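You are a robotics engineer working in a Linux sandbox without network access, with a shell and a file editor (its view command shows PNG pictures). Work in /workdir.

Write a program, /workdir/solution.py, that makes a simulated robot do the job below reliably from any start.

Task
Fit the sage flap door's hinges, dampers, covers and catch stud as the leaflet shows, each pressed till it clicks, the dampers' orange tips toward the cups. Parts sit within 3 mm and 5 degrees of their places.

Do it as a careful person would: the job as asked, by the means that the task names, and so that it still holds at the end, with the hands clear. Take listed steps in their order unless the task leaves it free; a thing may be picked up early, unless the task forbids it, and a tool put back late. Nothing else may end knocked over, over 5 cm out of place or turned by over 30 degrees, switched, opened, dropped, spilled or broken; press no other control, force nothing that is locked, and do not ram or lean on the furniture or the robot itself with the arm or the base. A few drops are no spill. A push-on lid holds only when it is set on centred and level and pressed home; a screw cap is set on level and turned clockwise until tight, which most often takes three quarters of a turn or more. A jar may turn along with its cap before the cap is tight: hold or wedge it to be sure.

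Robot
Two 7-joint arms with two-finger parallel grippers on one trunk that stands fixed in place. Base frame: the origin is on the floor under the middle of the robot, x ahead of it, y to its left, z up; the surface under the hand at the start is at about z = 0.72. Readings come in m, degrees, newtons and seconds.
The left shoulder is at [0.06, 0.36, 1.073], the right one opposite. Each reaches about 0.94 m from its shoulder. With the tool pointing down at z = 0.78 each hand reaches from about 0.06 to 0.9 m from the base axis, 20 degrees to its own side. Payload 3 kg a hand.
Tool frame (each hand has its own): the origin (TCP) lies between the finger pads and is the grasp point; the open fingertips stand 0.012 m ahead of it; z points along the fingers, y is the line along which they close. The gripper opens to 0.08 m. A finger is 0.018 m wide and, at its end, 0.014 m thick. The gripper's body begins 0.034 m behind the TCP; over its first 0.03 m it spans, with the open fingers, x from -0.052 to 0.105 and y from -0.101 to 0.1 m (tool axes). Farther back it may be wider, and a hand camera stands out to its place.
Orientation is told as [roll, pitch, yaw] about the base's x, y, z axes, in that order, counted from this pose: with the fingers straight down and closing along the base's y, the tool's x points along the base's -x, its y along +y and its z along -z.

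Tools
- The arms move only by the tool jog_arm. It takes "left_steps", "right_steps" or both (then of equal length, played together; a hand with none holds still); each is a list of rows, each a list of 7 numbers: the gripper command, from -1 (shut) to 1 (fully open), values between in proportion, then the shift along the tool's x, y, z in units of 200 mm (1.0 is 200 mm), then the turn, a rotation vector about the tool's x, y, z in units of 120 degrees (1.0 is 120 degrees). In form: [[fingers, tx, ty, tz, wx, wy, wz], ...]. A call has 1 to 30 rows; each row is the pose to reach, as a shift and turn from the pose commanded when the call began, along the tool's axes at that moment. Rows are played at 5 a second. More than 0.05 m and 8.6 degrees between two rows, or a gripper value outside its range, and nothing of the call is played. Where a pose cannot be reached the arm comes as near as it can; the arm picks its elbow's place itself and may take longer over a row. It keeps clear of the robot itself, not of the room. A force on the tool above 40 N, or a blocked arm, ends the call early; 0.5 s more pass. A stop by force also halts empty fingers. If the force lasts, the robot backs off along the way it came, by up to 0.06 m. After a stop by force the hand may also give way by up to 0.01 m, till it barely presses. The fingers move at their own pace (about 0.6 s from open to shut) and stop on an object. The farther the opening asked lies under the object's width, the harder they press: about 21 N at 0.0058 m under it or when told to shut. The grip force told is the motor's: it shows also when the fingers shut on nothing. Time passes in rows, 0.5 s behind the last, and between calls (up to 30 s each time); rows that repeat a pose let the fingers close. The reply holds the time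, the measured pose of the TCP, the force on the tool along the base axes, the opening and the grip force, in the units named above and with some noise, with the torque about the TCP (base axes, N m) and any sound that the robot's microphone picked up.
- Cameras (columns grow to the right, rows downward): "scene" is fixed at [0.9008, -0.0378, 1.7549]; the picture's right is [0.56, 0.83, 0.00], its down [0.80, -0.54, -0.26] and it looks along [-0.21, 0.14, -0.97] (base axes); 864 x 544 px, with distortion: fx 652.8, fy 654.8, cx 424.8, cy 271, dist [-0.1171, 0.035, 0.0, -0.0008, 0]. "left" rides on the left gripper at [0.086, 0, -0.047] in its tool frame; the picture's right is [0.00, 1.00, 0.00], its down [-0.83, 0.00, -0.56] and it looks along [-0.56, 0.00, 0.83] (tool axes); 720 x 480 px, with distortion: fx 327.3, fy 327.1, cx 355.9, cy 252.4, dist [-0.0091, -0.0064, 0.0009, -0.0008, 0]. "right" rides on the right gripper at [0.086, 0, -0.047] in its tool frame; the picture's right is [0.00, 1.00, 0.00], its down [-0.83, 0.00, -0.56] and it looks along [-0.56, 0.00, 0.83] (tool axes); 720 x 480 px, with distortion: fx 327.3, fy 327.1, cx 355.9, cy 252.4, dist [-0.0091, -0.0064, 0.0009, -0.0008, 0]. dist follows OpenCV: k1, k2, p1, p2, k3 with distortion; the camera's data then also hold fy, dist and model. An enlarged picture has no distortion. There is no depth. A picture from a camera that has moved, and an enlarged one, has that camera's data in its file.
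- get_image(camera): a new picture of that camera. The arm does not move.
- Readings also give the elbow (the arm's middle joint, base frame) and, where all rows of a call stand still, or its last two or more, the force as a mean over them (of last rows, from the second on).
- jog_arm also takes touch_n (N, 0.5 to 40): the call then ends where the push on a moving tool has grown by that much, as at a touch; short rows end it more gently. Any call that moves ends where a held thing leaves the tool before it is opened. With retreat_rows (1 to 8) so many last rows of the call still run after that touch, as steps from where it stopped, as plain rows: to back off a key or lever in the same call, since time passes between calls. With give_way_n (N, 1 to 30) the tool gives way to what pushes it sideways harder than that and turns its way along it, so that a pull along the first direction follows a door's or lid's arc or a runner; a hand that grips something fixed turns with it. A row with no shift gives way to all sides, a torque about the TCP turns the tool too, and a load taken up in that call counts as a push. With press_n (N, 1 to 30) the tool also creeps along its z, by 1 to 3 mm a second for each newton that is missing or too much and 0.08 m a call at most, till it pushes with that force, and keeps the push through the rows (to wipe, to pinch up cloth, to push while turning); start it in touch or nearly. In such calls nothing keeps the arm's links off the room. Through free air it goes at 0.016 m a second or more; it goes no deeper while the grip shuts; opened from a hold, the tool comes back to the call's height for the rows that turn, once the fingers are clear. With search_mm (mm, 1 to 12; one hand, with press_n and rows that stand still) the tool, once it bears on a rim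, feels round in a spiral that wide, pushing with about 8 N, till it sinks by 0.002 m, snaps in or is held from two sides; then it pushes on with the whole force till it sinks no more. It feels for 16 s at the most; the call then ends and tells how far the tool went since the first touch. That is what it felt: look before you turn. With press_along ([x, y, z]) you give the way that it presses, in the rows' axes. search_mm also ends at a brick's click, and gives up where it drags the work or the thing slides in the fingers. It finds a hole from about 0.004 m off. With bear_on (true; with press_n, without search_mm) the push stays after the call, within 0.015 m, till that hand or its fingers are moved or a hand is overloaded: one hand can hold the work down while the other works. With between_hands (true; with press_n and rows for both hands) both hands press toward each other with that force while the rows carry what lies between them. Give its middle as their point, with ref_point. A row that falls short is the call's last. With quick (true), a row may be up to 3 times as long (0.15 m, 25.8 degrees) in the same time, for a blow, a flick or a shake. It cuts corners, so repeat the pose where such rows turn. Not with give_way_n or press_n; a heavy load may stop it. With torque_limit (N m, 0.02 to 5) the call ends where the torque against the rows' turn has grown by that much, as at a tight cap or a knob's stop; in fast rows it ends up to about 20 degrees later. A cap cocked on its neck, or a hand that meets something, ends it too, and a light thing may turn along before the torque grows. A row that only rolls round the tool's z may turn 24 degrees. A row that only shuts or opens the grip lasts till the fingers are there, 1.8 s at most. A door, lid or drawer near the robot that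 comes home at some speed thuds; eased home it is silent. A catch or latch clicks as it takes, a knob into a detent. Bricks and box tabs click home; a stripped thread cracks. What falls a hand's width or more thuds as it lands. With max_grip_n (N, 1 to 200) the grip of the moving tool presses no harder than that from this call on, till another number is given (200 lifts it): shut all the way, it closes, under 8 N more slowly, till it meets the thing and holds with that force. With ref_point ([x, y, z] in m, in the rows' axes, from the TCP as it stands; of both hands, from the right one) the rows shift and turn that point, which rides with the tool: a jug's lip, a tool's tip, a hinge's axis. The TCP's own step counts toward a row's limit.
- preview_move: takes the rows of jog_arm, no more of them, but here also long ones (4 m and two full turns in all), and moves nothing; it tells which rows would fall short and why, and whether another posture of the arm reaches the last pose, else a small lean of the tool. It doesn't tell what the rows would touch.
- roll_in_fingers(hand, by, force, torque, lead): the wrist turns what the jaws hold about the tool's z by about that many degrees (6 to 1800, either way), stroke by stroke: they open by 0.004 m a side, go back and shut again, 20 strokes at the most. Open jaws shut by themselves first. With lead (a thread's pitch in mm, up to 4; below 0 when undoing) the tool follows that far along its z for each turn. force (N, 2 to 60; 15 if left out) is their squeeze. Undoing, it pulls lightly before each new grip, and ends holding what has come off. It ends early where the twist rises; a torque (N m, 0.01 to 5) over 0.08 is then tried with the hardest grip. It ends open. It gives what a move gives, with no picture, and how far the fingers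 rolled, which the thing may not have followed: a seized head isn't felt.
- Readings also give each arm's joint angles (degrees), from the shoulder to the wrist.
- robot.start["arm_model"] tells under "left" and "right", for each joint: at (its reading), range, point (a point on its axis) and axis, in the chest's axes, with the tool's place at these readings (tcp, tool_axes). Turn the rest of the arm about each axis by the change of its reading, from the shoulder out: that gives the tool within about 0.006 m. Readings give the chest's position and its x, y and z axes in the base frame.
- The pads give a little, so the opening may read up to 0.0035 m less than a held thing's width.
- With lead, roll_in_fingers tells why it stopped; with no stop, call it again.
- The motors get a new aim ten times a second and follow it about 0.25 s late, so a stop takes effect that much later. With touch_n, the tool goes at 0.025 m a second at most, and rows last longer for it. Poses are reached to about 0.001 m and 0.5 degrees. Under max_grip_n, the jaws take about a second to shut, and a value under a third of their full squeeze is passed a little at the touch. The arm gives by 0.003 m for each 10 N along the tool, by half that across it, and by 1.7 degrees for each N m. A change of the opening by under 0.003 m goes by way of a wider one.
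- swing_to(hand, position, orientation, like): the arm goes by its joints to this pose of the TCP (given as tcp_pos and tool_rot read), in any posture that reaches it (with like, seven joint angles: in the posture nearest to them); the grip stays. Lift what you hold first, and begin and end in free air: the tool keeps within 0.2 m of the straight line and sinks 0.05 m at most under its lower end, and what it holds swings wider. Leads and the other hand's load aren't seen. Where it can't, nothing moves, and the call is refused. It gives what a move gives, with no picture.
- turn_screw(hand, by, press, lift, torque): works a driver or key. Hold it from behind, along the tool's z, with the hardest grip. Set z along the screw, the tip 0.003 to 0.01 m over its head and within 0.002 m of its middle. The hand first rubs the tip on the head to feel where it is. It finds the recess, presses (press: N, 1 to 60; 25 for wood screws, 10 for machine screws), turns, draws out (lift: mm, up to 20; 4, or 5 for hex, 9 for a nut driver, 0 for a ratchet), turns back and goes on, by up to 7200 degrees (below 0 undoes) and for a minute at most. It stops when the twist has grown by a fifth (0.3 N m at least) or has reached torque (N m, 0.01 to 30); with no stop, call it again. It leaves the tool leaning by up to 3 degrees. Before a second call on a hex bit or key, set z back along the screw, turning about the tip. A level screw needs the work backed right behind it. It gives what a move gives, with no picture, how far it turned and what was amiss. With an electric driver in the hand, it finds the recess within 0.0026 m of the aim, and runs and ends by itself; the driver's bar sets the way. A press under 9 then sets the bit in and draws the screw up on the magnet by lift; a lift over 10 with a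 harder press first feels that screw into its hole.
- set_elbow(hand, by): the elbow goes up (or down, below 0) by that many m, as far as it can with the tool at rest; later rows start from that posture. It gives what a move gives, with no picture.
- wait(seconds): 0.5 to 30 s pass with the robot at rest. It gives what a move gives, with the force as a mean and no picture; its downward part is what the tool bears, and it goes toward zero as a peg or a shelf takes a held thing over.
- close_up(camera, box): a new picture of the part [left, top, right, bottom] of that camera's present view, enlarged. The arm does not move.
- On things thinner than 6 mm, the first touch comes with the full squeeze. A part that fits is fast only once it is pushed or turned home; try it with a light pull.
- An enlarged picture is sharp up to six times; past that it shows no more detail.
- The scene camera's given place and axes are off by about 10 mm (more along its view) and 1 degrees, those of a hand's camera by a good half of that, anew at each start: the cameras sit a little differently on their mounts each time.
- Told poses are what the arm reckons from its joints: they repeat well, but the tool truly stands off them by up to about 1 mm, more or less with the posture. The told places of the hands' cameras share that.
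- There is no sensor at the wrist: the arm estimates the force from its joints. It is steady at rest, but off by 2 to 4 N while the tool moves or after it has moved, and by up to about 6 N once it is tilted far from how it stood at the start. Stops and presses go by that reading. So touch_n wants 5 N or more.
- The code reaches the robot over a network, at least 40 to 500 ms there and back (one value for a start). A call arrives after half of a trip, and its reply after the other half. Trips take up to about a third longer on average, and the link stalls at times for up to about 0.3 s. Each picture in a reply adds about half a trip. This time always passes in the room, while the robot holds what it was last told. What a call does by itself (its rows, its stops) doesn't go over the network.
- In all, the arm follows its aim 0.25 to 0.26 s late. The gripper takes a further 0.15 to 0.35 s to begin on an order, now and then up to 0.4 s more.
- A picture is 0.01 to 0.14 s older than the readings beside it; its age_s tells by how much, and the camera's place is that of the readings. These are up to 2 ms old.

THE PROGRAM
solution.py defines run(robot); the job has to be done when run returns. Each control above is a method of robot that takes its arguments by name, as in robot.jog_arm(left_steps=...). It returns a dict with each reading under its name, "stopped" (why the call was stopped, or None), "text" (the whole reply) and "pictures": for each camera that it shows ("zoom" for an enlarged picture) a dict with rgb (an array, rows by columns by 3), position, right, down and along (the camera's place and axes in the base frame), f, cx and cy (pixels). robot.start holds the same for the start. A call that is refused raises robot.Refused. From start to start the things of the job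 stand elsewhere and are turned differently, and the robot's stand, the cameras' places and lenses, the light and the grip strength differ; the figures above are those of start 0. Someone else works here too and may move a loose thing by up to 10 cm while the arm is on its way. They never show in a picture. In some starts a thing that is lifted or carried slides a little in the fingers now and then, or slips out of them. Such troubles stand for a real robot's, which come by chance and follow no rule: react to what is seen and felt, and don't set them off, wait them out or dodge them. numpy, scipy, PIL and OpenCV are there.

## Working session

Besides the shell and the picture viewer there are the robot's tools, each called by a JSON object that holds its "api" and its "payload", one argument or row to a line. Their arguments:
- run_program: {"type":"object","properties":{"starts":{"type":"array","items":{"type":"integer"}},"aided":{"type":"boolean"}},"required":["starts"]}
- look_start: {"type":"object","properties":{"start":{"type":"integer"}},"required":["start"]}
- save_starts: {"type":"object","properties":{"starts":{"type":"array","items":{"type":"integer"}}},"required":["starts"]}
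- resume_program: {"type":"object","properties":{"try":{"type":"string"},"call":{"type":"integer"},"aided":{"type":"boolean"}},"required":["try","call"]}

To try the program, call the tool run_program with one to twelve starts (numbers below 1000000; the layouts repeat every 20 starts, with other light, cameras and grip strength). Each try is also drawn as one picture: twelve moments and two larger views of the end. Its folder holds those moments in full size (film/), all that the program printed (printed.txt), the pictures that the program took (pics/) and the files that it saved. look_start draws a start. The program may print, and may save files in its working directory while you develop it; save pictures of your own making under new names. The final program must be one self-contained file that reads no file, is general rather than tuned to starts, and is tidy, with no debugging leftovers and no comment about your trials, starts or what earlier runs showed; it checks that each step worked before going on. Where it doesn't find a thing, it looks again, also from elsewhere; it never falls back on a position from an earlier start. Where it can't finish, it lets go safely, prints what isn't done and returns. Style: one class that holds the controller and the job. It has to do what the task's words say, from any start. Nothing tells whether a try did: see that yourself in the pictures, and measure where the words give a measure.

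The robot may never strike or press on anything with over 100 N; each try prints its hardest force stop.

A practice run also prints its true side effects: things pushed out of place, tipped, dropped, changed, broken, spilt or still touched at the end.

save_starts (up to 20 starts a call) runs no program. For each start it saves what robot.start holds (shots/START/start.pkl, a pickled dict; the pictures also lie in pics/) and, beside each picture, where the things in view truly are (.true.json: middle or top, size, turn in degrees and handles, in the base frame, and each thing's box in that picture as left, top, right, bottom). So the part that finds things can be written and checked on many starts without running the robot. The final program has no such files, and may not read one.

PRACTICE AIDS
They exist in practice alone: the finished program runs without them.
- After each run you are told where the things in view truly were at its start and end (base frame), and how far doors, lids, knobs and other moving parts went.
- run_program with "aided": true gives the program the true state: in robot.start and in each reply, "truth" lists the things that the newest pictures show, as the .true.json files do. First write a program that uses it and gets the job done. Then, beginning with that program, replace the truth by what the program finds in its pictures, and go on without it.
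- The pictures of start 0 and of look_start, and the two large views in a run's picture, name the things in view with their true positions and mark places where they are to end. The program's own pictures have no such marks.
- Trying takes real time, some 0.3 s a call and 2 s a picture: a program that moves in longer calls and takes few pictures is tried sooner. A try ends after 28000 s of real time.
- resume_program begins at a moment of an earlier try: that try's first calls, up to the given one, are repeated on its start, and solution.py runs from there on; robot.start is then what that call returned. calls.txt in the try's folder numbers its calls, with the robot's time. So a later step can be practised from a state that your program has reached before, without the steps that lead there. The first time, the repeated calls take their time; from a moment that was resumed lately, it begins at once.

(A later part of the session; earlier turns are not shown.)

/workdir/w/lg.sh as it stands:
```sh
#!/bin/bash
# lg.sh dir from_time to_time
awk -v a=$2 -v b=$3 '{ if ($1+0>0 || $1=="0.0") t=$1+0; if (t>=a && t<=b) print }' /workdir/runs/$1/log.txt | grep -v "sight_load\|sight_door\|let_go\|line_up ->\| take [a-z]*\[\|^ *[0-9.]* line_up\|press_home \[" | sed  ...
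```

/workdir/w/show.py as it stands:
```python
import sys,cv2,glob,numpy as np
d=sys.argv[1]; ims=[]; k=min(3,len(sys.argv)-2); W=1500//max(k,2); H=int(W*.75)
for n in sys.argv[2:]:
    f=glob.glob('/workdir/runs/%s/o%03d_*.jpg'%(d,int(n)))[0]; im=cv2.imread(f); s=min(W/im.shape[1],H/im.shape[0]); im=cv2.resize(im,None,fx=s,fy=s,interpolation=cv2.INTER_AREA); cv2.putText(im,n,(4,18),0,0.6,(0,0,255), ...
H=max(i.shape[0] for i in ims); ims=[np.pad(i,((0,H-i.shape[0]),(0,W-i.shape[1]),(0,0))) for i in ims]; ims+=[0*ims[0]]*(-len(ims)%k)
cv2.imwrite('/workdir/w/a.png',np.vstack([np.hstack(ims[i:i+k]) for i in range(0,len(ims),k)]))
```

{"api": "run_program", "payload": {
  "starts": [174,175,177,178,179,167,171,181]
}}

```text
start 174: the program ran to its end; ended at 591 s after 315 calls; force stops 0; side effects: none; picture: runs/027_start174/film.png
truly, at the start (base frame, m): sage flap door middle [0.616, 0.04, 0.731], turned -44.0 degrees; press-in hinge middle [0.358, 0.153, 0.746], turned -45.0 degrees; soft-close damper middle [0.367, 0.251, 0.731], turned 136.0 degrees; arm cover middle [0.56, -0.17, 0.727], turned -162.0 degrees; press-in hinge middle [0.45, 0.244, 0.746], turned -45.0 degrees; soft-close damper middle [0.616, -0.202, 0.731], turned 89.0 degrees; arm cover middle [0.496, -0.036, 0.729], turned -37.0 degrees; catch stud middle [0.534, -0.112, 0.73], turned 131.0 degrees; surge cartridge middle [0.905, -0.219, 0.732], turned -45.0 degrees
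truly, at the end (base frame, m): sage flap door middle [0.616, 0.04, 0.731], turned -44.0 degrees; press-in hinge middle [0.603, 0.191, 0.749], turned -44.0 degrees; soft-close damper middle [0.758, 0.021, 0.768], turned -43.0 degrees; arm cover middle [0.786, 0.05, 0.762], turned -44.0 degrees; press-in hinge middle [0.768, 0.031, 0.749], turned -44.0 degrees; soft-close damper middle [0.593, 0.181, 0.768], turned -44.0 degrees; arm cover middle [0.621, 0.21, 0.762], turned -43.0 degrees; catch stud middle [0.573, -0.005, 0.741], turned 116.0 degrees
All parts are fitted.
sim 591s real 503s cpu 77s

start 175: the program ran to its end; ended at 520 s after 289 calls; force stops 0; side effects: none; picture: runs/027_start175/film.png
truly, at the start (base frame, m): sage flap door middle [0.613, -0.042, 0.731], turned -51.0 degrees; press-in hinge middle [0.393, 0.117, 0.746], turned -45.0 degrees; soft-close damper middle [0.489, -0.167, 0.731], turned -151.0 degrees; arm cover middle [0.553, -0.195, 0.727], turned 149.0 degrees; press-in hinge middle [0.485, 0.209, 0.746], turned -45.0 degrees; soft-close damper middle [0.414, -0.052, 0.731], turned -123.0 degrees; arm cover middle [0.571, -0.249, 0.727], turned 29.0 degrees; catch stud middle [0.28, 0.06, 0.73], turned -75.0 degrees
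truly, at the end (base frame, m): sage flap door middle [0.613, -0.042, 0.731], turned -51.0 degrees; press-in hinge middle [0.617, 0.11, 0.749], turned -51.0 degrees; soft-close damper middle [0.752, -0.077, 0.768], turned -51.0 degrees; arm cover middle [0.637, 0.127, 0.762], turned 129.0 degrees; press-in hinge middle [0.762, -0.068, 0.749], turned -50.0 degrees; soft-close damper middle [0.606, 0.101, 0.768], turned -51.0 degrees; arm cover middle [0.782, -0.051, 0.762], turned -50.0 degrees; catch stud middle [0.565, -0.081, 0.741], turned -66.0 degrees
All parts are fitted.
sim 520s real 464s cpu 74s

start 177: the program ran to its end; ended at 564 s after 301 calls; force stops 0; side effects: none; picture: runs/027_start177/film.png
truly, at the start (base frame, m): sage flap door middle [0.498, -0.154, 0.731], turned 90.0 degrees; press-in hinge middle [0.411, 0.155, 0.746], turned -90.0 degrees; soft-close damper middle [0.299, 0.032, 0.731], turned -98.0 degrees; arm cover middle [0.362, 0.076, 0.727], turned 172.0 degrees; press-in hinge middle [0.268, 0.12, 0.733], turned 170.0 degrees; soft-close damper middle [0.358, -0.079, 0.731], turned 3.0 degrees; arm cover middle [0.274, -0.11, 0.727], turned 14.0 degrees; yellow socket breaker middle [0.664, -0.505, 0.761], turned -90.0 degrees; surge cartridge middle [0.535, -0.495, 0.732], turned -90.0 degrees; green light breaker middle [0.664, -0.555, 0.761], turned -90.0 degrees; black leakage switch middle [0.775, -0.44, 0.761], turned -90.0 degrees; green earth bar middle [0.523, -0.58, 0.731], turned -90.0 degrees; surge protector base middle [0.775, -0.5, 0.749], turned -90.0 degrees; purple hob breaker middle [0.664, -0.605, 0.761], turned -90.0 degrees; busbar comb middle [0.578, -0.615, 0.735],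 turned -90.0 degrees; red main switch middle [0.775, -0.56, 0.761], turned -90.0 degrees
truly, at the end (base frame, m): sage flap door middle [0.498, -0.154, 0.731], turned 90.0 degrees; press-in hinge middle [0.398, -0.269, 0.749], turned 90.0 degrees; soft-close damper middle [0.412, -0.039, 0.768], turned 90.0 degrees; arm cover middle [0.372, -0.039, 0.762], turned 90.0 degrees; press-in hinge middle [0.398, -0.039, 0.749], turned 90.0 degrees; soft-close damper middle [0.412, -0.269, 0.768], turned 90.0 degrees; arm cover middle [0.372, -0.269, 0.762], turned 90.0 degrees; catch stud middle [0.56, -0.154, 0.741], turned 111.0 degrees; blue neutral bar middle [0.523, -0.68, 0.731], turned -90.0 degrees; green earth bar middle [0.523, -0.58, 0.731], turned -90.0 degrees
All parts are fitted.
sim 564s real 475s cpu 74s

start 178: the program ran to its end; ended at 775 s after 397 calls; force stops 0; side effects: none; picture: runs/027_start178/film.png
truly, at the start (base frame, m): sage flap door middle [0.727, 0.064, 0.731], turned -45.0 degrees; press-in hinge middle [0.464, 0.188, 0.746], turned -45.0 degrees; soft-close damper middle [0.56, -0.06, 0.731], turned 43.0 degrees; arm cover middle [0.5, 0.024, 0.727], turned 46.0 degrees; press-in hinge middle [0.556, 0.28, 0.746], turned -45.0 degrees; soft-close damper middle [0.42, 0.056, 0.731], turned 82.0 degrees; arm cover middle [0.816, -0.181, 0.727], turned -22.0 degrees; catch stud middle [0.623, 0.262, 0.732], turned -60.0 degrees
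truly, at the end (base frame, m): sage flap door middle [0.651, 0.01, 0.731], turned -72.0 degrees; press-in hinge middle [0.709, 0.15, 0.749], turned -72.0 degrees; soft-close damper middle [0.696, 0.146, 0.768], turned -72.0 degrees; arm cover middle [0.734, 0.158, 0.762], turned 108.0 degrees; press-in hinge middle [0.781, -0.069, 0.749], turned -72.0 degrees; soft-close damper middle [0.768, -0.073, 0.768], turned -71.0 degrees; arm cover middle [0.806, -0.06, 0.762], turned -71.0 degrees; catch stud middle [0.592, -0.01, 0.741], turned -72.0 degrees
Setback: the damper isn't where it was seen.
All parts are fitted.
sim 775s real 631s cpu 121s

start 179: the program ran to its end; ended at 525 s after 286 calls; force stops 0; side effects: none; picture: runs/027_start179/film.png
truly, at the start (base frame, m): sage flap door middle [0.631, 0.012, 0.731], turned -48.0 degrees; press-in hinge middle [0.358, 0.153, 0.746], turned -45.0 degrees; soft-close damper middle [0.494, -0.133, 0.731], turned -129.0 degrees; arm cover middle [0.512, -0.067, 0.727], turned -70.0 degrees; press-in hinge middle [0.45, 0.244, 0.746], turned -45.0 degrees; soft-close damper middle [0.374, -0.015, 0.731], turned -109.0 degrees; arm cover middle [0.582, -0.21, 0.727], turned 142.0 degrees; catch stud middle [0.458, -0.024, 0.73], turned -151.0 degrees
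truly, at the end (base frame, m): sage flap door middle [0.631, 0.012, 0.731], turned -48.0 degrees; press-in hinge middle [0.628, 0.164, 0.749], turned -48.0 degrees; soft-close damper middle [0.771, -0.016, 0.768], turned -48.0 degrees; arm cover middle [0.647, 0.182, 0.762], turned -48.0 degrees; press-in hinge middle [0.782, -0.007, 0.749], turned -48.0 degrees; soft-close damper middle [0.617, 0.155, 0.768], turned -48.0 degrees; arm cover middle [0.801, 0.011, 0.762], turned 132.0 degrees; catch stud middle [0.585, -0.029, 0.741], turned -139.0 degrees
All parts are fitted.
sim 525s real 456s cpu 76s

start 167: the program ran to its end; ended at 1160 s after 578 calls; force stops 0; side effects: none; picture: runs/027_start167/film.png
truly, at the start (base frame, m): sage flap door middle [0.695, 0.046, 0.731], turned -46.0 degrees; press-in hinge middle [0.464, 0.188, 0.746], turned -45.0 degrees; soft-close damper middle [0.434, 0.262, 0.731], turned -99.0 degrees; arm cover middle [0.568, -0.003, 0.727], turned 48.0 degrees; press-in hinge middle [0.556, 0.28, 0.746], turned -45.0 degrees; soft-close damper middle [0.591, -0.063, 0.731], turned -3.0 degrees; arm cover middle [0.686, -0.198, 0.727], turned -175.0 degrees; catch stud middle [0.522, 0.023, 0.73], turned -81.0 degrees; flap door leaflet middle [0.892, 0.295, 0.794], turned -46.0 degrees
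truly, at the end (base frame, m): sage flap door middle [0.664, -0.017, 0.731], turned -73.0 degrees; press-in hinge middle [0.725, 0.122, 0.749], turned -73.0 degrees; soft-close damper middle [0.779, -0.102, 0.768], turned -72.0 degrees; arm cover middle [0.75, 0.13, 0.762], turned -73.0 degrees; press-in hinge middle [0.793, -0.098, 0.749], turned -73.0 degrees; soft-close damper middle [0.711, 0.118, 0.768], turned -73.0 degrees; arm cover middle [0.818, -0.09, 0.762], turned -73.0 degrees; catch stud middle [0.604, -0.035, 0.741], turned -95.0 degrees
Setback: the damper isn't where it was seen.
Setback: stud doesn't click.
All parts are fitted.
sim 1159s real 975s cpu 230s

start 171: the program ran to its end; ended at 810 s after 414 calls; force stops 0; side effects: none; picture: runs/027_start171/film.png
truly, at the start (base frame, m): sage flap door middle [0.764, -0.04, 0.731], turned -44.0 degrees; press-in hinge middle [0.499, 0.082, 0.746], turned -45.0 degrees; soft-close damper middle [0.507, -0.061, 0.731], turned -16.0 degrees; arm cover middle [0.625, -0.098, 0.729], turned 163.0 degrees; press-in hinge middle [0.591, 0.174, 0.746], turned -45.0 degrees; soft-close damper middle [0.541, -0.131, 0.731], turned 160.0 degrees; arm cover middle [0.723, -0.217, 0.727], turned 70.0 degrees; catch stud middle [0.398, 0.022, 0.73], turned 87.0 degrees
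truly, at the end (base frame, m): sage flap door middle [0.683, -0.1, 0.731], turned -69.0 degrees; press-in hinge middle [0.734, 0.044, 0.749], turned -69.0 degrees; soft-close damper middle [0.721, 0.039, 0.768], turned -69.0 degrees; arm cover middle [0.758, 0.053, 0.762], turned 112.0 degrees; press-in hinge middle [0.817, -0.171, 0.749], turned -69.0 degrees; soft-close damper middle [0.804, -0.176, 0.768], turned -69.0 degrees; arm cover middle [0.841, -0.162, 0.762], turned -69.0 degrees; catch stud middle [0.625, -0.122, 0.741], turned 78.0 degrees
Setback: the cover isn't where it was seen.
All parts are fitted.
sim 810s real 685s cpu 141s

start 181: the program ran to its end; ended at 829 s after 389 calls; force stops 0; side effects: none; picture: runs/027_start181/film.png
truly, at the start (base frame, m): sage flap door middle [0.51, -0.116, 0.731], turned -91.0 degrees; press-in hinge middle [0.411, 0.155, 0.746], turned -90.0 degrees; soft-close damper middle [0.293, -0.156, 0.731], turned -7.0 degrees; arm cover middle [0.331, -0.318, 0.727], turned -61.0 degrees; press-in hinge middle [0.541, 0.155, 0.746], turned -90.0 degrees; soft-close damper middle [0.306, 0.033, 0.731], turned 85.0 degrees; arm cover middle [0.373, 0.07, 0.729], turned 32.0 degrees; catch stud middle [0.25, 0.064, 0.73], turned 59.0 degrees; yellow socket breaker middle [0.664, -0.505, 0.761], turned -90.0 degrees; surge cartridge middle [0.535, -0.495, 0.732], turned -90.0 degrees; black leakage switch middle [0.775, -0.44, 0.761], turned -90.0 degrees; green light breaker middle [0.664, -0.555, 0.761], turned -90.0 degrees; surge protector base middle [0.775, -0.5, 0.749], turned -90.0 degrees; green earth bar middle [0.523, -0.58, 0.731], turned -90.0 degrees; purple hob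 breaker middle [0.664, -0.605, 0.761], turned -90.0 degrees; red main switch middle [0.775, -0.56, 0.761], turned -90.0 degrees
truly, at the end (base frame, m): sage flap door middle [0.51, -0.116, 0.731], turned -91.0 degrees; press-in hinge middle [0.61, -0.002, 0.749], turned -91.0 degrees; soft-close damper middle [0.594, -0.232, 0.768], turned -91.0 degrees; arm cover middle [0.634, -0.232, 0.762], turned -91.0 degrees; press-in hinge middle [0.608, -0.232, 0.749], turned -91.0 degrees; soft-close damper middle [0.597, -0.002, 0.768], turned -91.0 degrees; arm cover middle [0.637, -0.002, 0.762], turned 89.0 degrees; catch stud middle [0.448, -0.115, 0.741], turned 58.0 degrees; blue neutral bar middle [0.523, -0.68, 0.731], turned -90.0 degrees; green earth bar middle [0.523, -0.58, 0.731], turned -90.0 degrees
Setback: the damper slipped out of the fingers.
Setback: the cover isn't where it was seen.
Setback: the cover slipped out of the fingers.
All parts are fitted.
sim 829s real 628s cpu 92s
```

```bash
cd /workdir; grep -n "##" runs/027_start167/log.txt runs/027_start181/log.txt; w/lg.sh 027_start167 880 1160 170 | tail -120
```

```text
runs/027_start167/log.txt:92: 346.1 ## Setback: the damper isn't where it was seen.
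runs/027_start167/log.txt:471: 926.9 ## Setback: stud doesn't click.
runs/027_start167/log.txt:590:1158.9 ## All parts are fitted.
runs/027_start167/log.txt:591:1158.9 ## sim 1159s real 975s cpu 230s
runs/027_start181/log.txt:186: 469.4 ## Setback: the damper slipped out of the fingers.
runs/027_start181/log.txt:281: 630.2 ## Setback: the cover isn't where it was seen.
runs/027_start181/log.txt:305: 690.4 ## Setback: the cover slipped out of the fingers.
runs/027_start181/log.txt:391: 828.6 ## All parts are fitted.
runs/027_start181/log.txt:392: 828.6 ## sim 829s real 628s cpu 92s
 910.4 fit o143_stud 0.73 [604.5 -35.2 775.8 | -0.0 0.1 -13.0]
 910.4 fit o144_stud 0.73 [604.5 -35.2 775.8 | -0.0 0.1 -13.0]
 910.4 held [0.5 0.2 13.8 | 180.0 -0.2 -179.8]
 910.4 fit o145_site 0.77 [604.7 -35.0 740.6 | 0.1 0.0 -13.1]
 910.4 fit o146_site 0.77 [604.7 -35.0 740.6 | 0.1 0.0 -13.1]
 [ 5.8966
 914.4 fit o147_stud 0.72 [604.3 -35.3 762.4 | 0.5 0.3 -13.0]
 914.4 fit o148_stud 0.69 [604.9 -35.5 762.1 | 0.5 -2.1 -13.0]
 914.4 held [0.5 0.3 13.8 | 180.0 -0.2 -179.8]
 914.4 fit o149_site 0.76 [604.7 -34.8 740.5 | 0.2 -0.0 -13.1]
 914.4 fit o150_site 0.76 [604.7 -34.8 740.5 | 0.2 -0.0 -13.1]
 919.4 play right 5 {'touch_n': 7} left [-0.5 0.1 1.7] 0.3deg z 754.0 F [0.1, 0.6, 1.1] w 0.0166 TOUCH
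 921.1 play right 6 {'press_n': 10} left [ 0.2 0.2 -0.1] 0.1deg z 753.9 F [-3.16, -1.52, 8.58] w 0.0166
 922.9 play right 6 {'press_n': 16} left [ 0. 0. -0.1] 0.2deg z 753.8 F [-7.79, -1.85, 14.8] w 0.0166
 924.7 play right 6 {'press_n': 24} left [ 0. -0.1 -0.2] 0.2deg z 753.6 F [-10.42, -6.15, 23.52] w 0.0166
 925.5 play right 1 {} left [ 0.1 0.2 -11.3] 0.4deg z 753.9 F [0.5, -0.6, 1.2] w 0.0166 J [21.6, 43.9, 9.2, 105.2, -12.0, 31.8, 51.3]
 925.5 press_home -> False
 926.9 ## Setback: stud doesn't click.
 926.9 recover
 926.9 put_down [521.4 23.7 728.3 | 0.5 0.9 0.0]
 929.3 fit o151_stud 0.81 [521.0 23.7 758.5 | 0.3 1.0 -0.3]
 929.3 fit o152_stud 0.81 [521.0 23.7 758.5 | 0.3 1.0 -0.3]
 929.3 held [0.6 0.3 13.8 | 180.0 -0.3 -179.8]
 932.8 play right 5 {'touch_n': 6} left [0.4 0.2 2.1] 0.4deg z 742.2 F [0.1, 0.0, -1.9] w 0.0166 TOUCH
 936.0 survey
 945.8 unwind right [250.0 -720.0 1050.0 | 180.0 0.0 135.0]
 946.9 parked left [-23, -29, -37, 145, -20, 60, -1] [-0.0459, 0.368, 1.3821]
 946.9 parked right [-23, -29, -37, 145, -19, 60, -2] [-0.0459, -0.368, 1.3819]
 946.9 fit o153_site 0.63 [663.9 -16.9 740.9 | -0.4 -0.3 -72.9]
 946.9 seen stud[521.3 24.1 728.3 | 0.8 1.4 -0.0] 0.68
 946.9 study stud[521.3 24.1 728.3 | 0.8 1.4 -0.0]
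 964.7 fit o155_stud 0.60 [522.1 23.2 728.2 | 2.0 1.2 -1.5]
 964.7 study -> True
 964.7 parts o156_survey 3s door [663.9 -16.9 740.8 | 0.0 0.0 -72.9] clutter 10 loose 1
 964.7 fit_part stud[522.1 23.2 728.2 | 2.0 1.2 -0.0] stud
 964.7 approach stud[522.1 23.2 728.2 | 2.0 1.2 -0.0] 
 977.4 unwind left [250.0 720.0 1050.0 | -180.0 0.0 -135.0]
 979.0 parked left [-23, -29, -37, 145, -20, 60, -1] [-0.0459, 0.3679, 1.3818]
 989.3 sight_part right stud[522.1 23.2 728.2 | 2.0 1.2 -0.0]
 989.3 fit o157_stud 0.68 [521.6 24.1 728.3 | 1.7 0.9 -0.0]
 989.3 fit o158_stud 0.68 [521.6 24.2 728.2 | 1.8 0.9 -0.1]
 989.3 approach -> right cost -0.0 grasp [0.0 0.0 14.5 | 0.0 0.0 60.0] open 30
 994.0 play right 9 {'touch_n': 8} left [-0.4 -0.7 0.1] 0.4deg z 742.9 F [1.4, 4.0, -0.8] w 0.0298
 995.6 play right 3 {} left [ 0. 0. -0.1] 0.0deg z 742.8 F [0.94, 4.11, -1.08] w 0.0166
 998.2 play right 3 {} left [ 0.2 0.8 -0.3] 0.0deg z 790.0 F [1.3, -0.3, -1.7] w 0.0166
 [ 5.8969
 999.8 fit o159_stud 0.77 [604.5 -36.4 776.0 | -0.8 0.6 -13.1]
 999.8 fit o160_stud 0.77 [604.5 -36.4 776.0 | -0.8 0.6 -13.1]
 999.8 held [-0.5 0.2 14.3 | 179.2 -0.6 -119.7]
 999.8 fit o161_site 0.72 [604.5 -34.9 740.7 | 0.1 -0.1 -13.2]
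 999.8 fit o162_site 0.72 [604.5 -34.9 740.7 | 0.1 -0.1 -13.2]
 [ 5.8943
1003.6 fit o163_stud 0.77 [604.4 -35.3 763.0 | -0.3 0.0 -13.1]
1003.6 fit o164_stud 0.77 [604.4 -35.3 763.0 | -0.3 0.0 -13.1]
1003.6 held [-0.4 0.2 14.2 | 179.0 -0.8 -119.7]
1003.6 fit o165_site 0.73 [604.5 -35.0 740.6 | 0.1 -0.1 -13.2]
1003.6 fit o166_site 0.73 [604.5 -35.0 740.6 | 0.1 -0.1 -13.2]
1008.0 play right 5 {'touch_n': 7} left [-0.1 0.3 1.3] 0.4deg z 754.0 F [-0.4, -0.6, 3.2] w 0.0166
1009.8 play right 6 {'press_n': 10} left [-0.2 -0.2 -0.4] 0.2deg z 753.6 F [-3.42, -1.35, 8.74] w 0.0166
1011.5 play right 6 {'press_n': 16} left [0. 0. 0.] 0.0deg z 753.6 F [-5.88, -2.92, 15.57] w 0.0166
1013.3 play right 6 {'press_n': 24} left [0. 0. 0.] 0.1deg z 753.6 F [-9.65, -4.31, 23.22] w 0.017 heard: snap
1014.1 play right 1 {} left [ 0.2 0.2 -11.3] 0.2deg z 754.1 F [0.1, 1.7, 1.0] w 0.0166 heard: pop J [26.7, 42.9, 4.0, 106.9, -4.6, 28.9, -13.1]
1014.1 press_home -> True
1017.1 sits_home right stud
1017.1 fit o167_stud 0.77 [604.3 -34.9 740.0 | 0.1 0.0 -73.3]
1017.1 sits_home -> True
1017.1 inspect
1022.8 fit o168_site 0.71 [604.3 -34.4 740.0 | 0.2 0.0 -73.2]
1022.8 fit o169_site 0.71 [604.4 -34.4 739.9 | 0.2 0.0 -73.2]
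1022.8 sits_home right stud
1022.8 fit o170_stud 0.79 [604.3 -34.3 739.7 | 0.1 0.0 -73.1]
1022.8 sits_home -> True
1030.2 fit o171_site 0.71 [817.9 -88.8 764.8 | -0.1 -0.0 -73.1]
1030.2 fit o172_site 0.71 [817.9 -88.8 764.8 | -0.1 -0.0 -73.1]
1030.2 sits_home right cover 2
1030.2 fit o173_cover 0.76 [818.8 -88.5 765.0 | 0.3 0.1 -73.2]
1030.2 sits_home -> True
1043.4 unwind right [250.0 -720.0 1050.0 | 180.0 0.0 135.0]
1044.3 parked right [-23, -29, -37, 145, -20, 60, -1] [-0.0471, -0.3691, 1.3809]
1055.3 fit o174_site 0.59 [749.6 129.2 764.4 | 0.0 0.1 -72.8]
1055.3 fit o175_site 0.59 [749.5 129.2 764.4 | 0.0 0.1 -72.8]
1055.3 sits_home left cover 1
1055.3 fit o176_cover 0.70 [749.2 129.0 764.2 | 0.2 0.6 -73.2]
1055.3 sits_home -> True
1066.8 unwind left [250.0 720.0 1050.0 | -180.0 0.0 -135.0]
1067.7 parked left [-23, -29, -37, 145, -20, 60, -1] [-0.047, 0.368, 1.3819]
1078.3 fit o177_site 0.69 [785.2 -99.0 764.7 | -0.2 0.1 -73.0]
1078.3 fit o178_site 0.69 [785.2 -98.9 764.6 | -0.2 0.1 -73.0]
1078.3 sits_home right damper 2
1078.3 fit o179_damper 0.72 [785.3 -98.9 764.9 | 0.0 -0.0 -72.7]
1078.3 sits_home -> True
1089.6 unwind right [250.0 -720.0 1050.0 | 180.0 0.0 135.0]
1090.6 parked right [-23, -29, -37, 145, -20, 60, -1] [-0.047, -0.369, 1.381]
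1101.3 fit o180_site 0.63 [717.9 119.6 764.9 | -0.3 -0.0 -72.6]
1101.3 fit o181_site 0.63 [717.9 119.6 764.9 | -0.2 -0.0 -72.6]
1101.3 sits_home left damper 1
1101.3 fit o182_damper 0.66 [717.7 119.4 764.7 | -0.9 0.0 -72.5]
1101.3 sits_home -> True
1112.7 unwind left [250.0 720.0 1050.0 | -180.0 0.0 -135.0]
1113.7 parked left [-23, -29, -37, 146, -20, 60, -1] [-0.047, 0.3681, 1.381]
1124.3 fit o183_site 0.65 [763.1 -105.8 741.4 | -0.4 0.2 -72.9]
1124.3 fit o184_site 0.65 [763.1 -105.8 741.4 | -0.4 0.2 -72.9]
1124.3 sits_home right hinge 2
1124.3 fit o185_hinge 0.66 [763.3 -105.8 741.2 | -0.4 -0.0 -72.9]
1124.3 sits_home -> True
1135.8 unwind right [250.0 -720.0 1050.0 | 180.0 0.0 135.0]
1136.7 parked right [-24, -28, -36, 145, -19, 60, -2] [-0.0442, -0.368, 1.3821]
1146.9 fit o186_site 0.65 [694.7 113.3 741.7 | -0.6 -0.0 -72.8]
1146.9 fit o187_site 0.65 [694.7 113.3 741.6 | -0.6 -0.0 -72.8]
1146.9 sits_home left hinge 1
1146.9 fit o188_hinge 0.62 [694.7 113.3 741.3 | -0.1 -0.0 -72.8]
1146.9 sits_home -> True
1146.9 survey
1157.9 unwind left [250.0 720.0 1050.0 | -180.0 0.0 -135.0]
1158.9 parked left [-23, -29, -37, 145, -20, 60, -1] [-0.047, 0.3681, 1.382]
1158.9 parked right [-24, -28, -36, 145, -19, 60, -2] [-0.0442, -0.368, 1.3821]
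1158.9 fit o189_site 0.64 [663.9 -16.9 741.0 | -0.4 -0.3 -72.9]
1158.9 parts o190_survey 0s door [663.9 -16.9 740.8 | 0.0 0.0 -72.9] clutter 10 loose 0
1158.9 ## All parts are fitted.
1158.9 ## sim 1159s real 975s cpu 230s
```

```bash
cd /workdir && w/lg.sh 027_start167 850 906 170 | grep -v "fit o\|^ \["; for r in runs/027* runs/020* runs/019*; do echo $r; awk '/fit_part stud/{f=1} f' $r/log.txt | grep "press_n\|pop\|held" | tail -5 | sed 's/  */ /g' | cut -c1-150; done 2>/dev/null | head -120
```

```text
 850.2 held [3.6 0.2 7.2 | -160.5 -1.3 90.2]
 854.8 play right 5 {'touch_n': 7} left [-0.1 -0.4 2.6] 0.4deg z 773.2 F [2.6, 1.0, 0.0] w 0.024 heard: snap TOUCH
 855.5 press_home -> True
 858.5 sits_home right cover 2
 858.5 sits_home -> True
 858.5 fit_part stud[521.7 22.6 728.5 | 0.7 0.9 0.0] stud
 858.5 approach stud[521.7 22.6 728.5 | 0.7 0.9 0.0] 
 864.2 sight_part right stud[521.7 22.6 728.5 | 0.7 0.9 0.0]
 864.2 approach -> right cost -0.0 grasp [0.0 0.0 14.5 | 0.0 0.0 0.0] open 30
 868.4 play right 9 {'touch_n': 8} left [ 0.2 -0.5 -0.8] 0.2deg z 742.0 F [0.0, 2.8, -1.2] w 0.0298
 870.4 play right 3 {} left [ 0. -0.1 -0.1] 0.0deg z 741.9 F [0.08, 3.16, -0.87] w 0.0166
 873.0 play right 3 {} left [-0.1 0. -0.2] 0.0deg z 790.2 F [0.8, 1.7, -3.7] w 0.0166
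 874.5 held [0.5 0.3 13.5 | -179.9 0.5 -179.8]
 878.5 held [0.4 0.2 13.5 | -179.9 0.8 -179.8]
 883.0 play right 5 {'touch_n': 7} left [ 0.1 -0. 1.6] 0.2deg z 754.2 F [-0.3, 1.1, 3.2] w 0.0166
 884.8 play right 6 {'press_n': 10} left [ 0.2 0.1 -0.1] 0.3deg z 754.1 F [-2.97, 0.51, 9.42] w 0.0166
 886.6 play right 6 {'press_n': 16} left [-0.1 0. -0.1] 0.1deg z 754.0 F [-6.89, -0.79, 14.85] w 0.0166
 888.3 play right 6 {'press_n': 24} left [-0.1 -0.2 -0.3] 0.5deg z 753.7 F [-10.62, -4.47, 23.6] w 0.0166
 889.1 play right 1 {} left [ -0.7 -0.2 -10.4] 0.7deg z 754.8 F [-1.3, 0.5, 0.2] w 0.0166 J [20.2, 43.9, 10.5, 105.2, -12.3, 32.3, 51.0]
 889.1 press_home -> False
 892.5 held [0.4 0.2 13.7 | -180.0 0.3 -179.8]
 896.4 held [0.4 0.2 13.7 | -180.0 0.2 -179.8]
 900.9 play right 5 {'touch_n': 7} left [0.3 0.1 1.5] 0.2deg z 753.9 F [-3.5, 1.2, 0.4] w 0.0166
 902.7 play right 6 {'press_n': 10} left [ 0. 0. -0.2] 0.1deg z 753.7 F [-6.85, -1.51, 9.94] w 0.0166
 904.5 play right 6 {'press_n': 16} left [-0.1 -0.1 -0.1] 0.2deg z 753.6 F [-8.04, -2.63, 15.21] w 0.0166
runs/027_start167
1003.6 held [-0.4 0.2 14.2 | 179.0 -0.8 -119.7]
1009.8 play right 6 {'press_n': 10} left [-0.2 -0.2 -0.4] 0.2deg z 753.6 F [-3.42, -1.35, 8.74] w 0.0166
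1011.5 play right 6 {'press_n': 16} left [0. 0. 0.] 0.0deg z 753.6 F [-5.88, -2.92, 15.57] w 0.0166
1013.3 play right 6 {'press_n': 24} left [0. 0. 0.] 0.1deg z 753.6 F [-9.65, -4.31, 23.22] w 0.017 heard: snap
1014.1 play right 1 {} left [ 0.2 0.2 -11.3] 0.2deg z 754.1 F [0.1, 1.7, 1.0] w 0.0166 heard: pop J [26.7, 42.9, 4.0, 106.9, -4.6, 28.9, -13.1]
runs/027_start171
 787.1 held [-5.4 0.5 16.0 | -169.8 17.4 -148.2]
 791.0 held [-5.4 0.5 16.0 | -169.7 17.5 -148.2]
runs/027_start174
 568.0 held [0.2 0.3 14.6 | 179.9 -0.1 -179.8]
 571.9 held [0.3 0.2 14.5 | 179.9 -0.1 -179.8]
runs/027_start175
 496.7 held [-0.6 0.4 14.6 | -179.8 0.3 -149.7]
 500.4 held [-0.6 0.4 14.6 | -179.8 0.3 -149.7]
runs/027_start177
 539.4 held [-3.3 0.2 16.9 | 170.2 0.1 89.8]
 543.3 held [-3.4 0.3 17.0 | 170.1 0.1 89.8]
runs/027_start178
 751.6 held [2.3 0.1 15.8 | -174.8 -9.3 149.4]
 755.4 held [2.3 0.1 15.8 | -174.9 -9.3 149.4]
runs/027_start179
 503.1 held [0.4 0.3 13.8 | 179.9 -0.3 -150.3]
 506.5 held [0.4 0.3 13.7 | 179.8 -0.5 -150.3]
runs/027_start181
 799.6 held [0.3 0.1 14.0 | -179.7 0.3 60.0]
 804.8 held [0.5 0.1 13.8 | -179.6 0.3 60.0]
runs/020_start107
runs/020_start109
 434.1 held [-0.2 0.3 14.2 | -179.8 -0.5 150.5]
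 438.7 held [-0.2 0.3 14.2 | -179.7 -0.6 150.5]
runs/020_start110
 417.6 play left 9 {} left [0.7 0. 0.6] 0.0deg z 950.6 F [-0.6, -0.4, 1.1] w 0.0 heard: thud stopped in row 9 (left hand): the held thing left the too
 460.2 held [-0.2 0.2 13.7 | -0.0 0.1 90.0]
 494.2 held [0.0 0.0 13.4 | -179.9 -0.8 -179.7]
 522.8 held [5.1 0.1 16.2 | -179.7 -22.2 -180.0]
 526.4 held [5.3 0.1 16.1 | -179.7 -22.4 -180.0]
runs/020_start111
runs/020_start112
 440.8 held [0.0 0.2 14.4 | 179.4 -0.3 89.8]
 445.2 held [0.0 0.2 14.4 | 179.3 -0.2 89.8]
runs/020_start113
 434.4 held [-0.4 0.6 14.2 | -179.8 -0.3 -179.6]
 439.4 held [-0.4 0.6 14.2 | -179.8 -0.4 -179.6]
 447.1 play left 6 {'press_n': 10} left [ 0.3 -0.2 -1.1] 0.0deg z 753.6 F [-4.49, 4.95, 8.95] w 0.0168 heard: snap
runs/019_start81
 429.3 held [-0.1 -0.0 14.5 | -179.7 0.2 60.1]
 433.9 held [-0.0 -0.0 14.5 | -179.5 0.3 60.1]
runs/019_start83
 447.2 held [-0.2 0.0 14.9 | 180.0 -0.2 -180.0]
 451.3 held [-0.2 0.1 14.8 | 180.0 -0.4 -180.0]
runs/019_start84
 374.2 held [-0.6 -0.0 14.3 | 179.9 -0.3 179.9]
 378.0 held [-0.5 0.0 14.3 | 179.9 -0.5 179.9]
runs/019_start85
 641.0 held [-2.8 0.3 15.7 | 171.7 5.4 120.0]
 645.0 held [-2.8 0.3 15.8 | 171.7 5.4 119.9]
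runs/019_start87
runs/019_start89
```

```bash
cd /workdir && for r in runs/027* runs/020* runs/019* runs/016* runs/015*; do awk -v r=$(basename $r) '/fit_part /{k=$3; sub(/\[.*/,"",k)} /held/{h=$0} /heard: (snap|pop)/{print r,k,h,$0}' $r/log.txt; done 2>/dev/null | sed 's/  */ /g; s/stopped in row.*//' | awk '{print}' | sed 's/[0-9.]* held//; s/[0-9.]* play//' | sort -k2,2 -s | cut -c1-190 | grep "stud\|press_n"; for r in runs/027* runs/020* runs/019*; do awk -v r=$(basename $r) '/fit_part /{k=$3; sub(/\[.*/,"",k)} /heard: snap/{print k,($0~/touch_n/?"touch":$7)}' $r/log.txt; done | sort | uniq -c
```

```text
027_start174 hinge  [22.7 0.3 17.3 | 160.3 -0.1 -89.7]  right 6 {'press_n': 10} left [-0.3 -0.1 -0.9] 0.0deg z 765.5 F [-4.79, -1.64, 8.3] w 0.0177 heard: snap
027_start178 hinge  [23.0 0.4 17.3 | 159.8 -0.7 -89.9]  right 6 {'press_n': 10} left [-0.3 -0.2 -8.7] 0.1deg z 765.8 F [-3.38, -0.58, 5.09] w 0.0176 heard: snap
027_start179 hinge  [23.7 0.1 16.8 | 159.9 0.0 -90.3]  right 6 {'press_n': 10} left [-0.4 0.3 -0.8] 0.2deg z 765.5 F [-4.06, -1.02, 8.3] w 0.0175 heard: snap
020_start111 hinge  [16.2 0.4 21.1 | 179.7 -0.4 -89.7]  left 6 {'press_n': 10} left [ 0.1 0. -0.9] 0.0deg z 762.7 F [-2.98, 4.11, 7.77] w 0.0177 heard: snap
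020_start112 hinge  [15.7 0.2 20.8 | -178.6 -0.0 -90.3]  left 6 {'press_n': 10} left [ 0.3 0.2 -0.3] 0.2deg z 761.7 F [-1.67, -1.35, 8.31] w 0.0178 heard: snap
020_start113 hinge  [21.9 0.5 20.6 | 163.5 0.3 -90.2]  left 6 {'press_n': 10} left [ 0.2 0.7 -1. ] 0.1deg z 766.8 F [-4.25, 4.8, 7.7] w 0.0176 heard: snap
019_start83 hinge  [23.8 -0.2 16.2 | 159.5 0.3 -90.4]  right 6 {'press_n': 10} left [-0.6 -0.2 -0.9] 0.1deg z 764.9 F [-4.86, -2.43, 8.29] w 0.0176 heard: snap
019_start84 hinge  [23.6 0.4 17.2 | 160.7 -0.9 -89.6]  right 6 {'press_n': 10} left [-0.3 0.1 -0.7] 0.1deg z 765.6 F [-4.66, -2.61, 8.43] w 0.0177 heard: snap
016_start46 hinge  [-16.4 -0.1 21.2 | 179.1 -0.8 90.2]  right 6 {'press_n': 10} left [ 0.3 -0.9 -9.3] 0.5deg z 763.0 F [-2.62, -2.45, 5.71] w 0.0178 heard: snap
016_start48 hinge  [23.9 0.5 21.5 | 160.3 -0.6 -90.1]  left 6 {'press_n': 10} left [ 0.3 -0.2 -8.8] 0.2deg z 770.0 F [-0.79, -0.3, 5.82] w 0.0174 heard: snap
027_start167 stud  [-0.4 0.2 14.2 | 179.0 -0.8 -119.7]  right 6 {'press_n': 24} left [0. 0. 0.] 0.1deg z 753.6 F [-9.65, -4.31, 23.22] w 0.017 heard: snap
027_start167 stud  [-0.4 0.2 14.2 | 179.0 -0.8 -119.7]  right 1 {} left [ 0.2 0.2 -11.3] 0.2deg z 754.1 F [0.1, 1.7, 1.0] w 0.0166 heard: pop J [26.7, 42.9, 4.0, 106.9, -4.6, 28.9, -13.1]
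027_start171 stud  [-5.4 0.5 16.0 | -169.7 17.5 -148.2]  right 5 {'touch_n': 7} left [-0.1 0.3 1.1] 0.3deg z 757.2 F [-0.8, -1.0, -2.5] w 0.0166 heard: snap 
027_start174 stud  [0.3 0.2 14.5 | 179.9 -0.1 -179.8]  right 5 {'touch_n': 7} left [-0.2 0. 1.3] 0.2deg z 754.8 F [-1.3, -0.8, 2.6] w 0.0166 heard: snap
027_start175 stud  [-0.6 0.4 14.6 | -179.8 0.3 -149.7]  left 5 {'touch_n': 7} left [-0.2 0. 1.2] 0.3deg z 755.2 F [0.1, 0.8, 0.5] w 0.0168 heard: snap 
027_start177 stud  [-3.4 0.3 17.0 | 170.1 0.1 89.8]  left 5 {'touch_n': 7} left [ 0.6 -0.5 1.7] 0.2deg z 758.1 F [-3.2, 2.5, 4.8] w 0.0162 heard: snap
027_start178 stud  [2.3 0.1 15.8 | -174.9 -9.3 149.4]  left 5 {'touch_n': 7} left [-0. 0. 1.] 0.2deg z 756.2 F [0.5, -0.9, 1.1] w 0.0167 heard: snap 
027_start179 stud  [0.4 0.3 13.7 | 179.8 -0.5 -150.3]  right 5 {'touch_n': 7} left [-0.4 -0.4 1.5] 0.2deg z 754.2 F [1.7, -0.6, -0.6] w 0.0168 heard: snap 
027_start181 stud  [0.5 0.1 13.8 | -179.6 0.3 60.0]  left 5 {'touch_n': 7} left [-0.1 0.2 1.3] 0.5deg z 754.1 F [-3.0, -1.3, 1.3] w 0.0168 heard: snap
020_start109 stud  [-0.2 0.3 14.2 | -179.7 -0.6 150.5]  right 5 {'touch_n': 7} left [0. 0.3 1.1] 0.3deg z 755.7 F [-1.1, 0.0, 0.6] w 0.0168 heard: snap 
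020_start110 stud  [5.3 0.1 16.1 | -179.7 -22.4 -180.0]  right 5 {'touch_n': 7} left [0.1 0.1 1.6] 0.4deg z 757.4 F [-3.0, -1.1, 3.0] w 0.0166 heard: snap
020_start112 stud  [0.0 0.2 14.4 | 179.3 -0.2 89.8]  left 5 {'touch_n': 7} left [ 0.1 -0.4 0.8] 0.2deg z 753.9 F [0.4, -0.2, 0.9] w 0.0168 heard: snap 
020_start113 stud  [-0.4 0.6 14.2 | -179.8 -0.4 -179.6]  left 6 {'press_n': 10} left [ 0.3 -0.2 -1.1] 0.0deg z 753.6 F [-4.49, 4.95, 8.95] w 0.0168 heard: snap
019_start81 stud  [-0.0 -0.0 14.5 | -179.5 0.3 60.1]  left 5 {'touch_n': 7} left [0.4 0.5 1.7] 0.3deg z 755.4 F [2.6, 1.4, -2.2] w 0.017 heard: snap 
019_start83 stud  [-0.2 0.1 14.8 | 180.0 -0.4 -180.0]  right 5 {'touch_n': 7} left [ 0.3 -0.3 0.6] 0.2deg z 755.0 F [0.2, -0.7, 1.4] w 0.0167 heard: snap
019_start84 stud  [-0.5 0.0 14.3 | 179.9 -0.5 179.9]  right 5 {'touch_n': 7} left [-0. -0. 1.1] 0.1deg z 754.6 F [-1.7, -1.5, 3.6] w 0.0168 heard: snap
019_start85 stud  [-2.8 0.3 15.8 | 171.7 5.4 119.9]  left 5 {'touch_n': 7} left [-0.7 -0.2 0.5] 0.3deg z 756.3 F [-3.4, 2.3, 0.9] w 0.0169 heard: snap
016_start46 stud  [-0.2 0.3 14.7 | -179.9 0.2 -0.0]  right 5 {'touch_n': 7} left [-0.3 0.1 0.9] 0.1deg z 754.9 F [-0.5, -1.5, 3.8] w 0.0166 heard: snap
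016_start48 stud  [0.0 0.4 13.9 | -179.9 -0.6 180.0]  left 5 {'touch_n': 7} left [ 0.4 -0.2 0. ] 0.2deg z 754.4 F [2.3, -0.7, -0.5] w 0.0167 heard: snap 
016_start60 stud  [-0.0 0.1 14.6 | -179.8 0.4 59.9]  left 5 {'touch_n': 7} left [-0.1 -0.4 1.3] 0.5deg z 755.4 F [0.4, -0.9, 1.2] w 0.0169 heard: snap 
016_start62 stud  [-0.3 0.1 15.0 | -179.9 -0.5 179.9]  right 5 {'touch_n': 7} left [-0.5 0.4 1.4] 0.3deg z 755.1 F [-2.0, -0.6, 0.7] w 0.0166 heard: snap 
016_start76 stud  [-0.0 0.2 14.9 | 179.8 -0.5 -149.9]  right 5 {'touch_n': 7} left [-0.2 -0.3 1.5] 0.2deg z 755.9 F [-1.8, -1.6, 0.1] w 0.0168 heard: snap 
     32 cover touch
     33 damper touch
      8 hinge left
     28 hinge touch
      2 stud left
     14 stud touch
```

```bash
cd /workdir && ls runs/027_start167 | grep -v "^o" ; ls runs/027_start167/film; tail -5 runs/027_start167/calls.txt; grep -n " 88[0-9]\.\| 87[89]\." runs/027_start167/calls.txt | head -20; python3 w/show.py 027_start167 147 149 165 167
```

```text
calls.txt
film
film.png
log.txt
pics
printed.txt
solution.py
00_0s.png
01_41s.png
02_67s.png
03_114s.png
04_212s.png
05_269s.png
06_383s.png
07_476s.png
08_653s.png
09_899s.png
10_997s.png
11_1160s.png
574 1159.6 s close_up
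575 1159.7 s close_up
576 1159.9 s close_up
577 1160.0 s close_up
578 1160.2 s close_up
415:415 878.5 s jog_arm
416:416 878.6 s close_up
417:417 881.4 s jog_arm
418:418 883.0 s jog_arm
419:419 884.8 s jog_arm
420:420 886.6 s jog_arm
421:421 888.3 s jog_arm
422:422 889.1 s jog_arm
```

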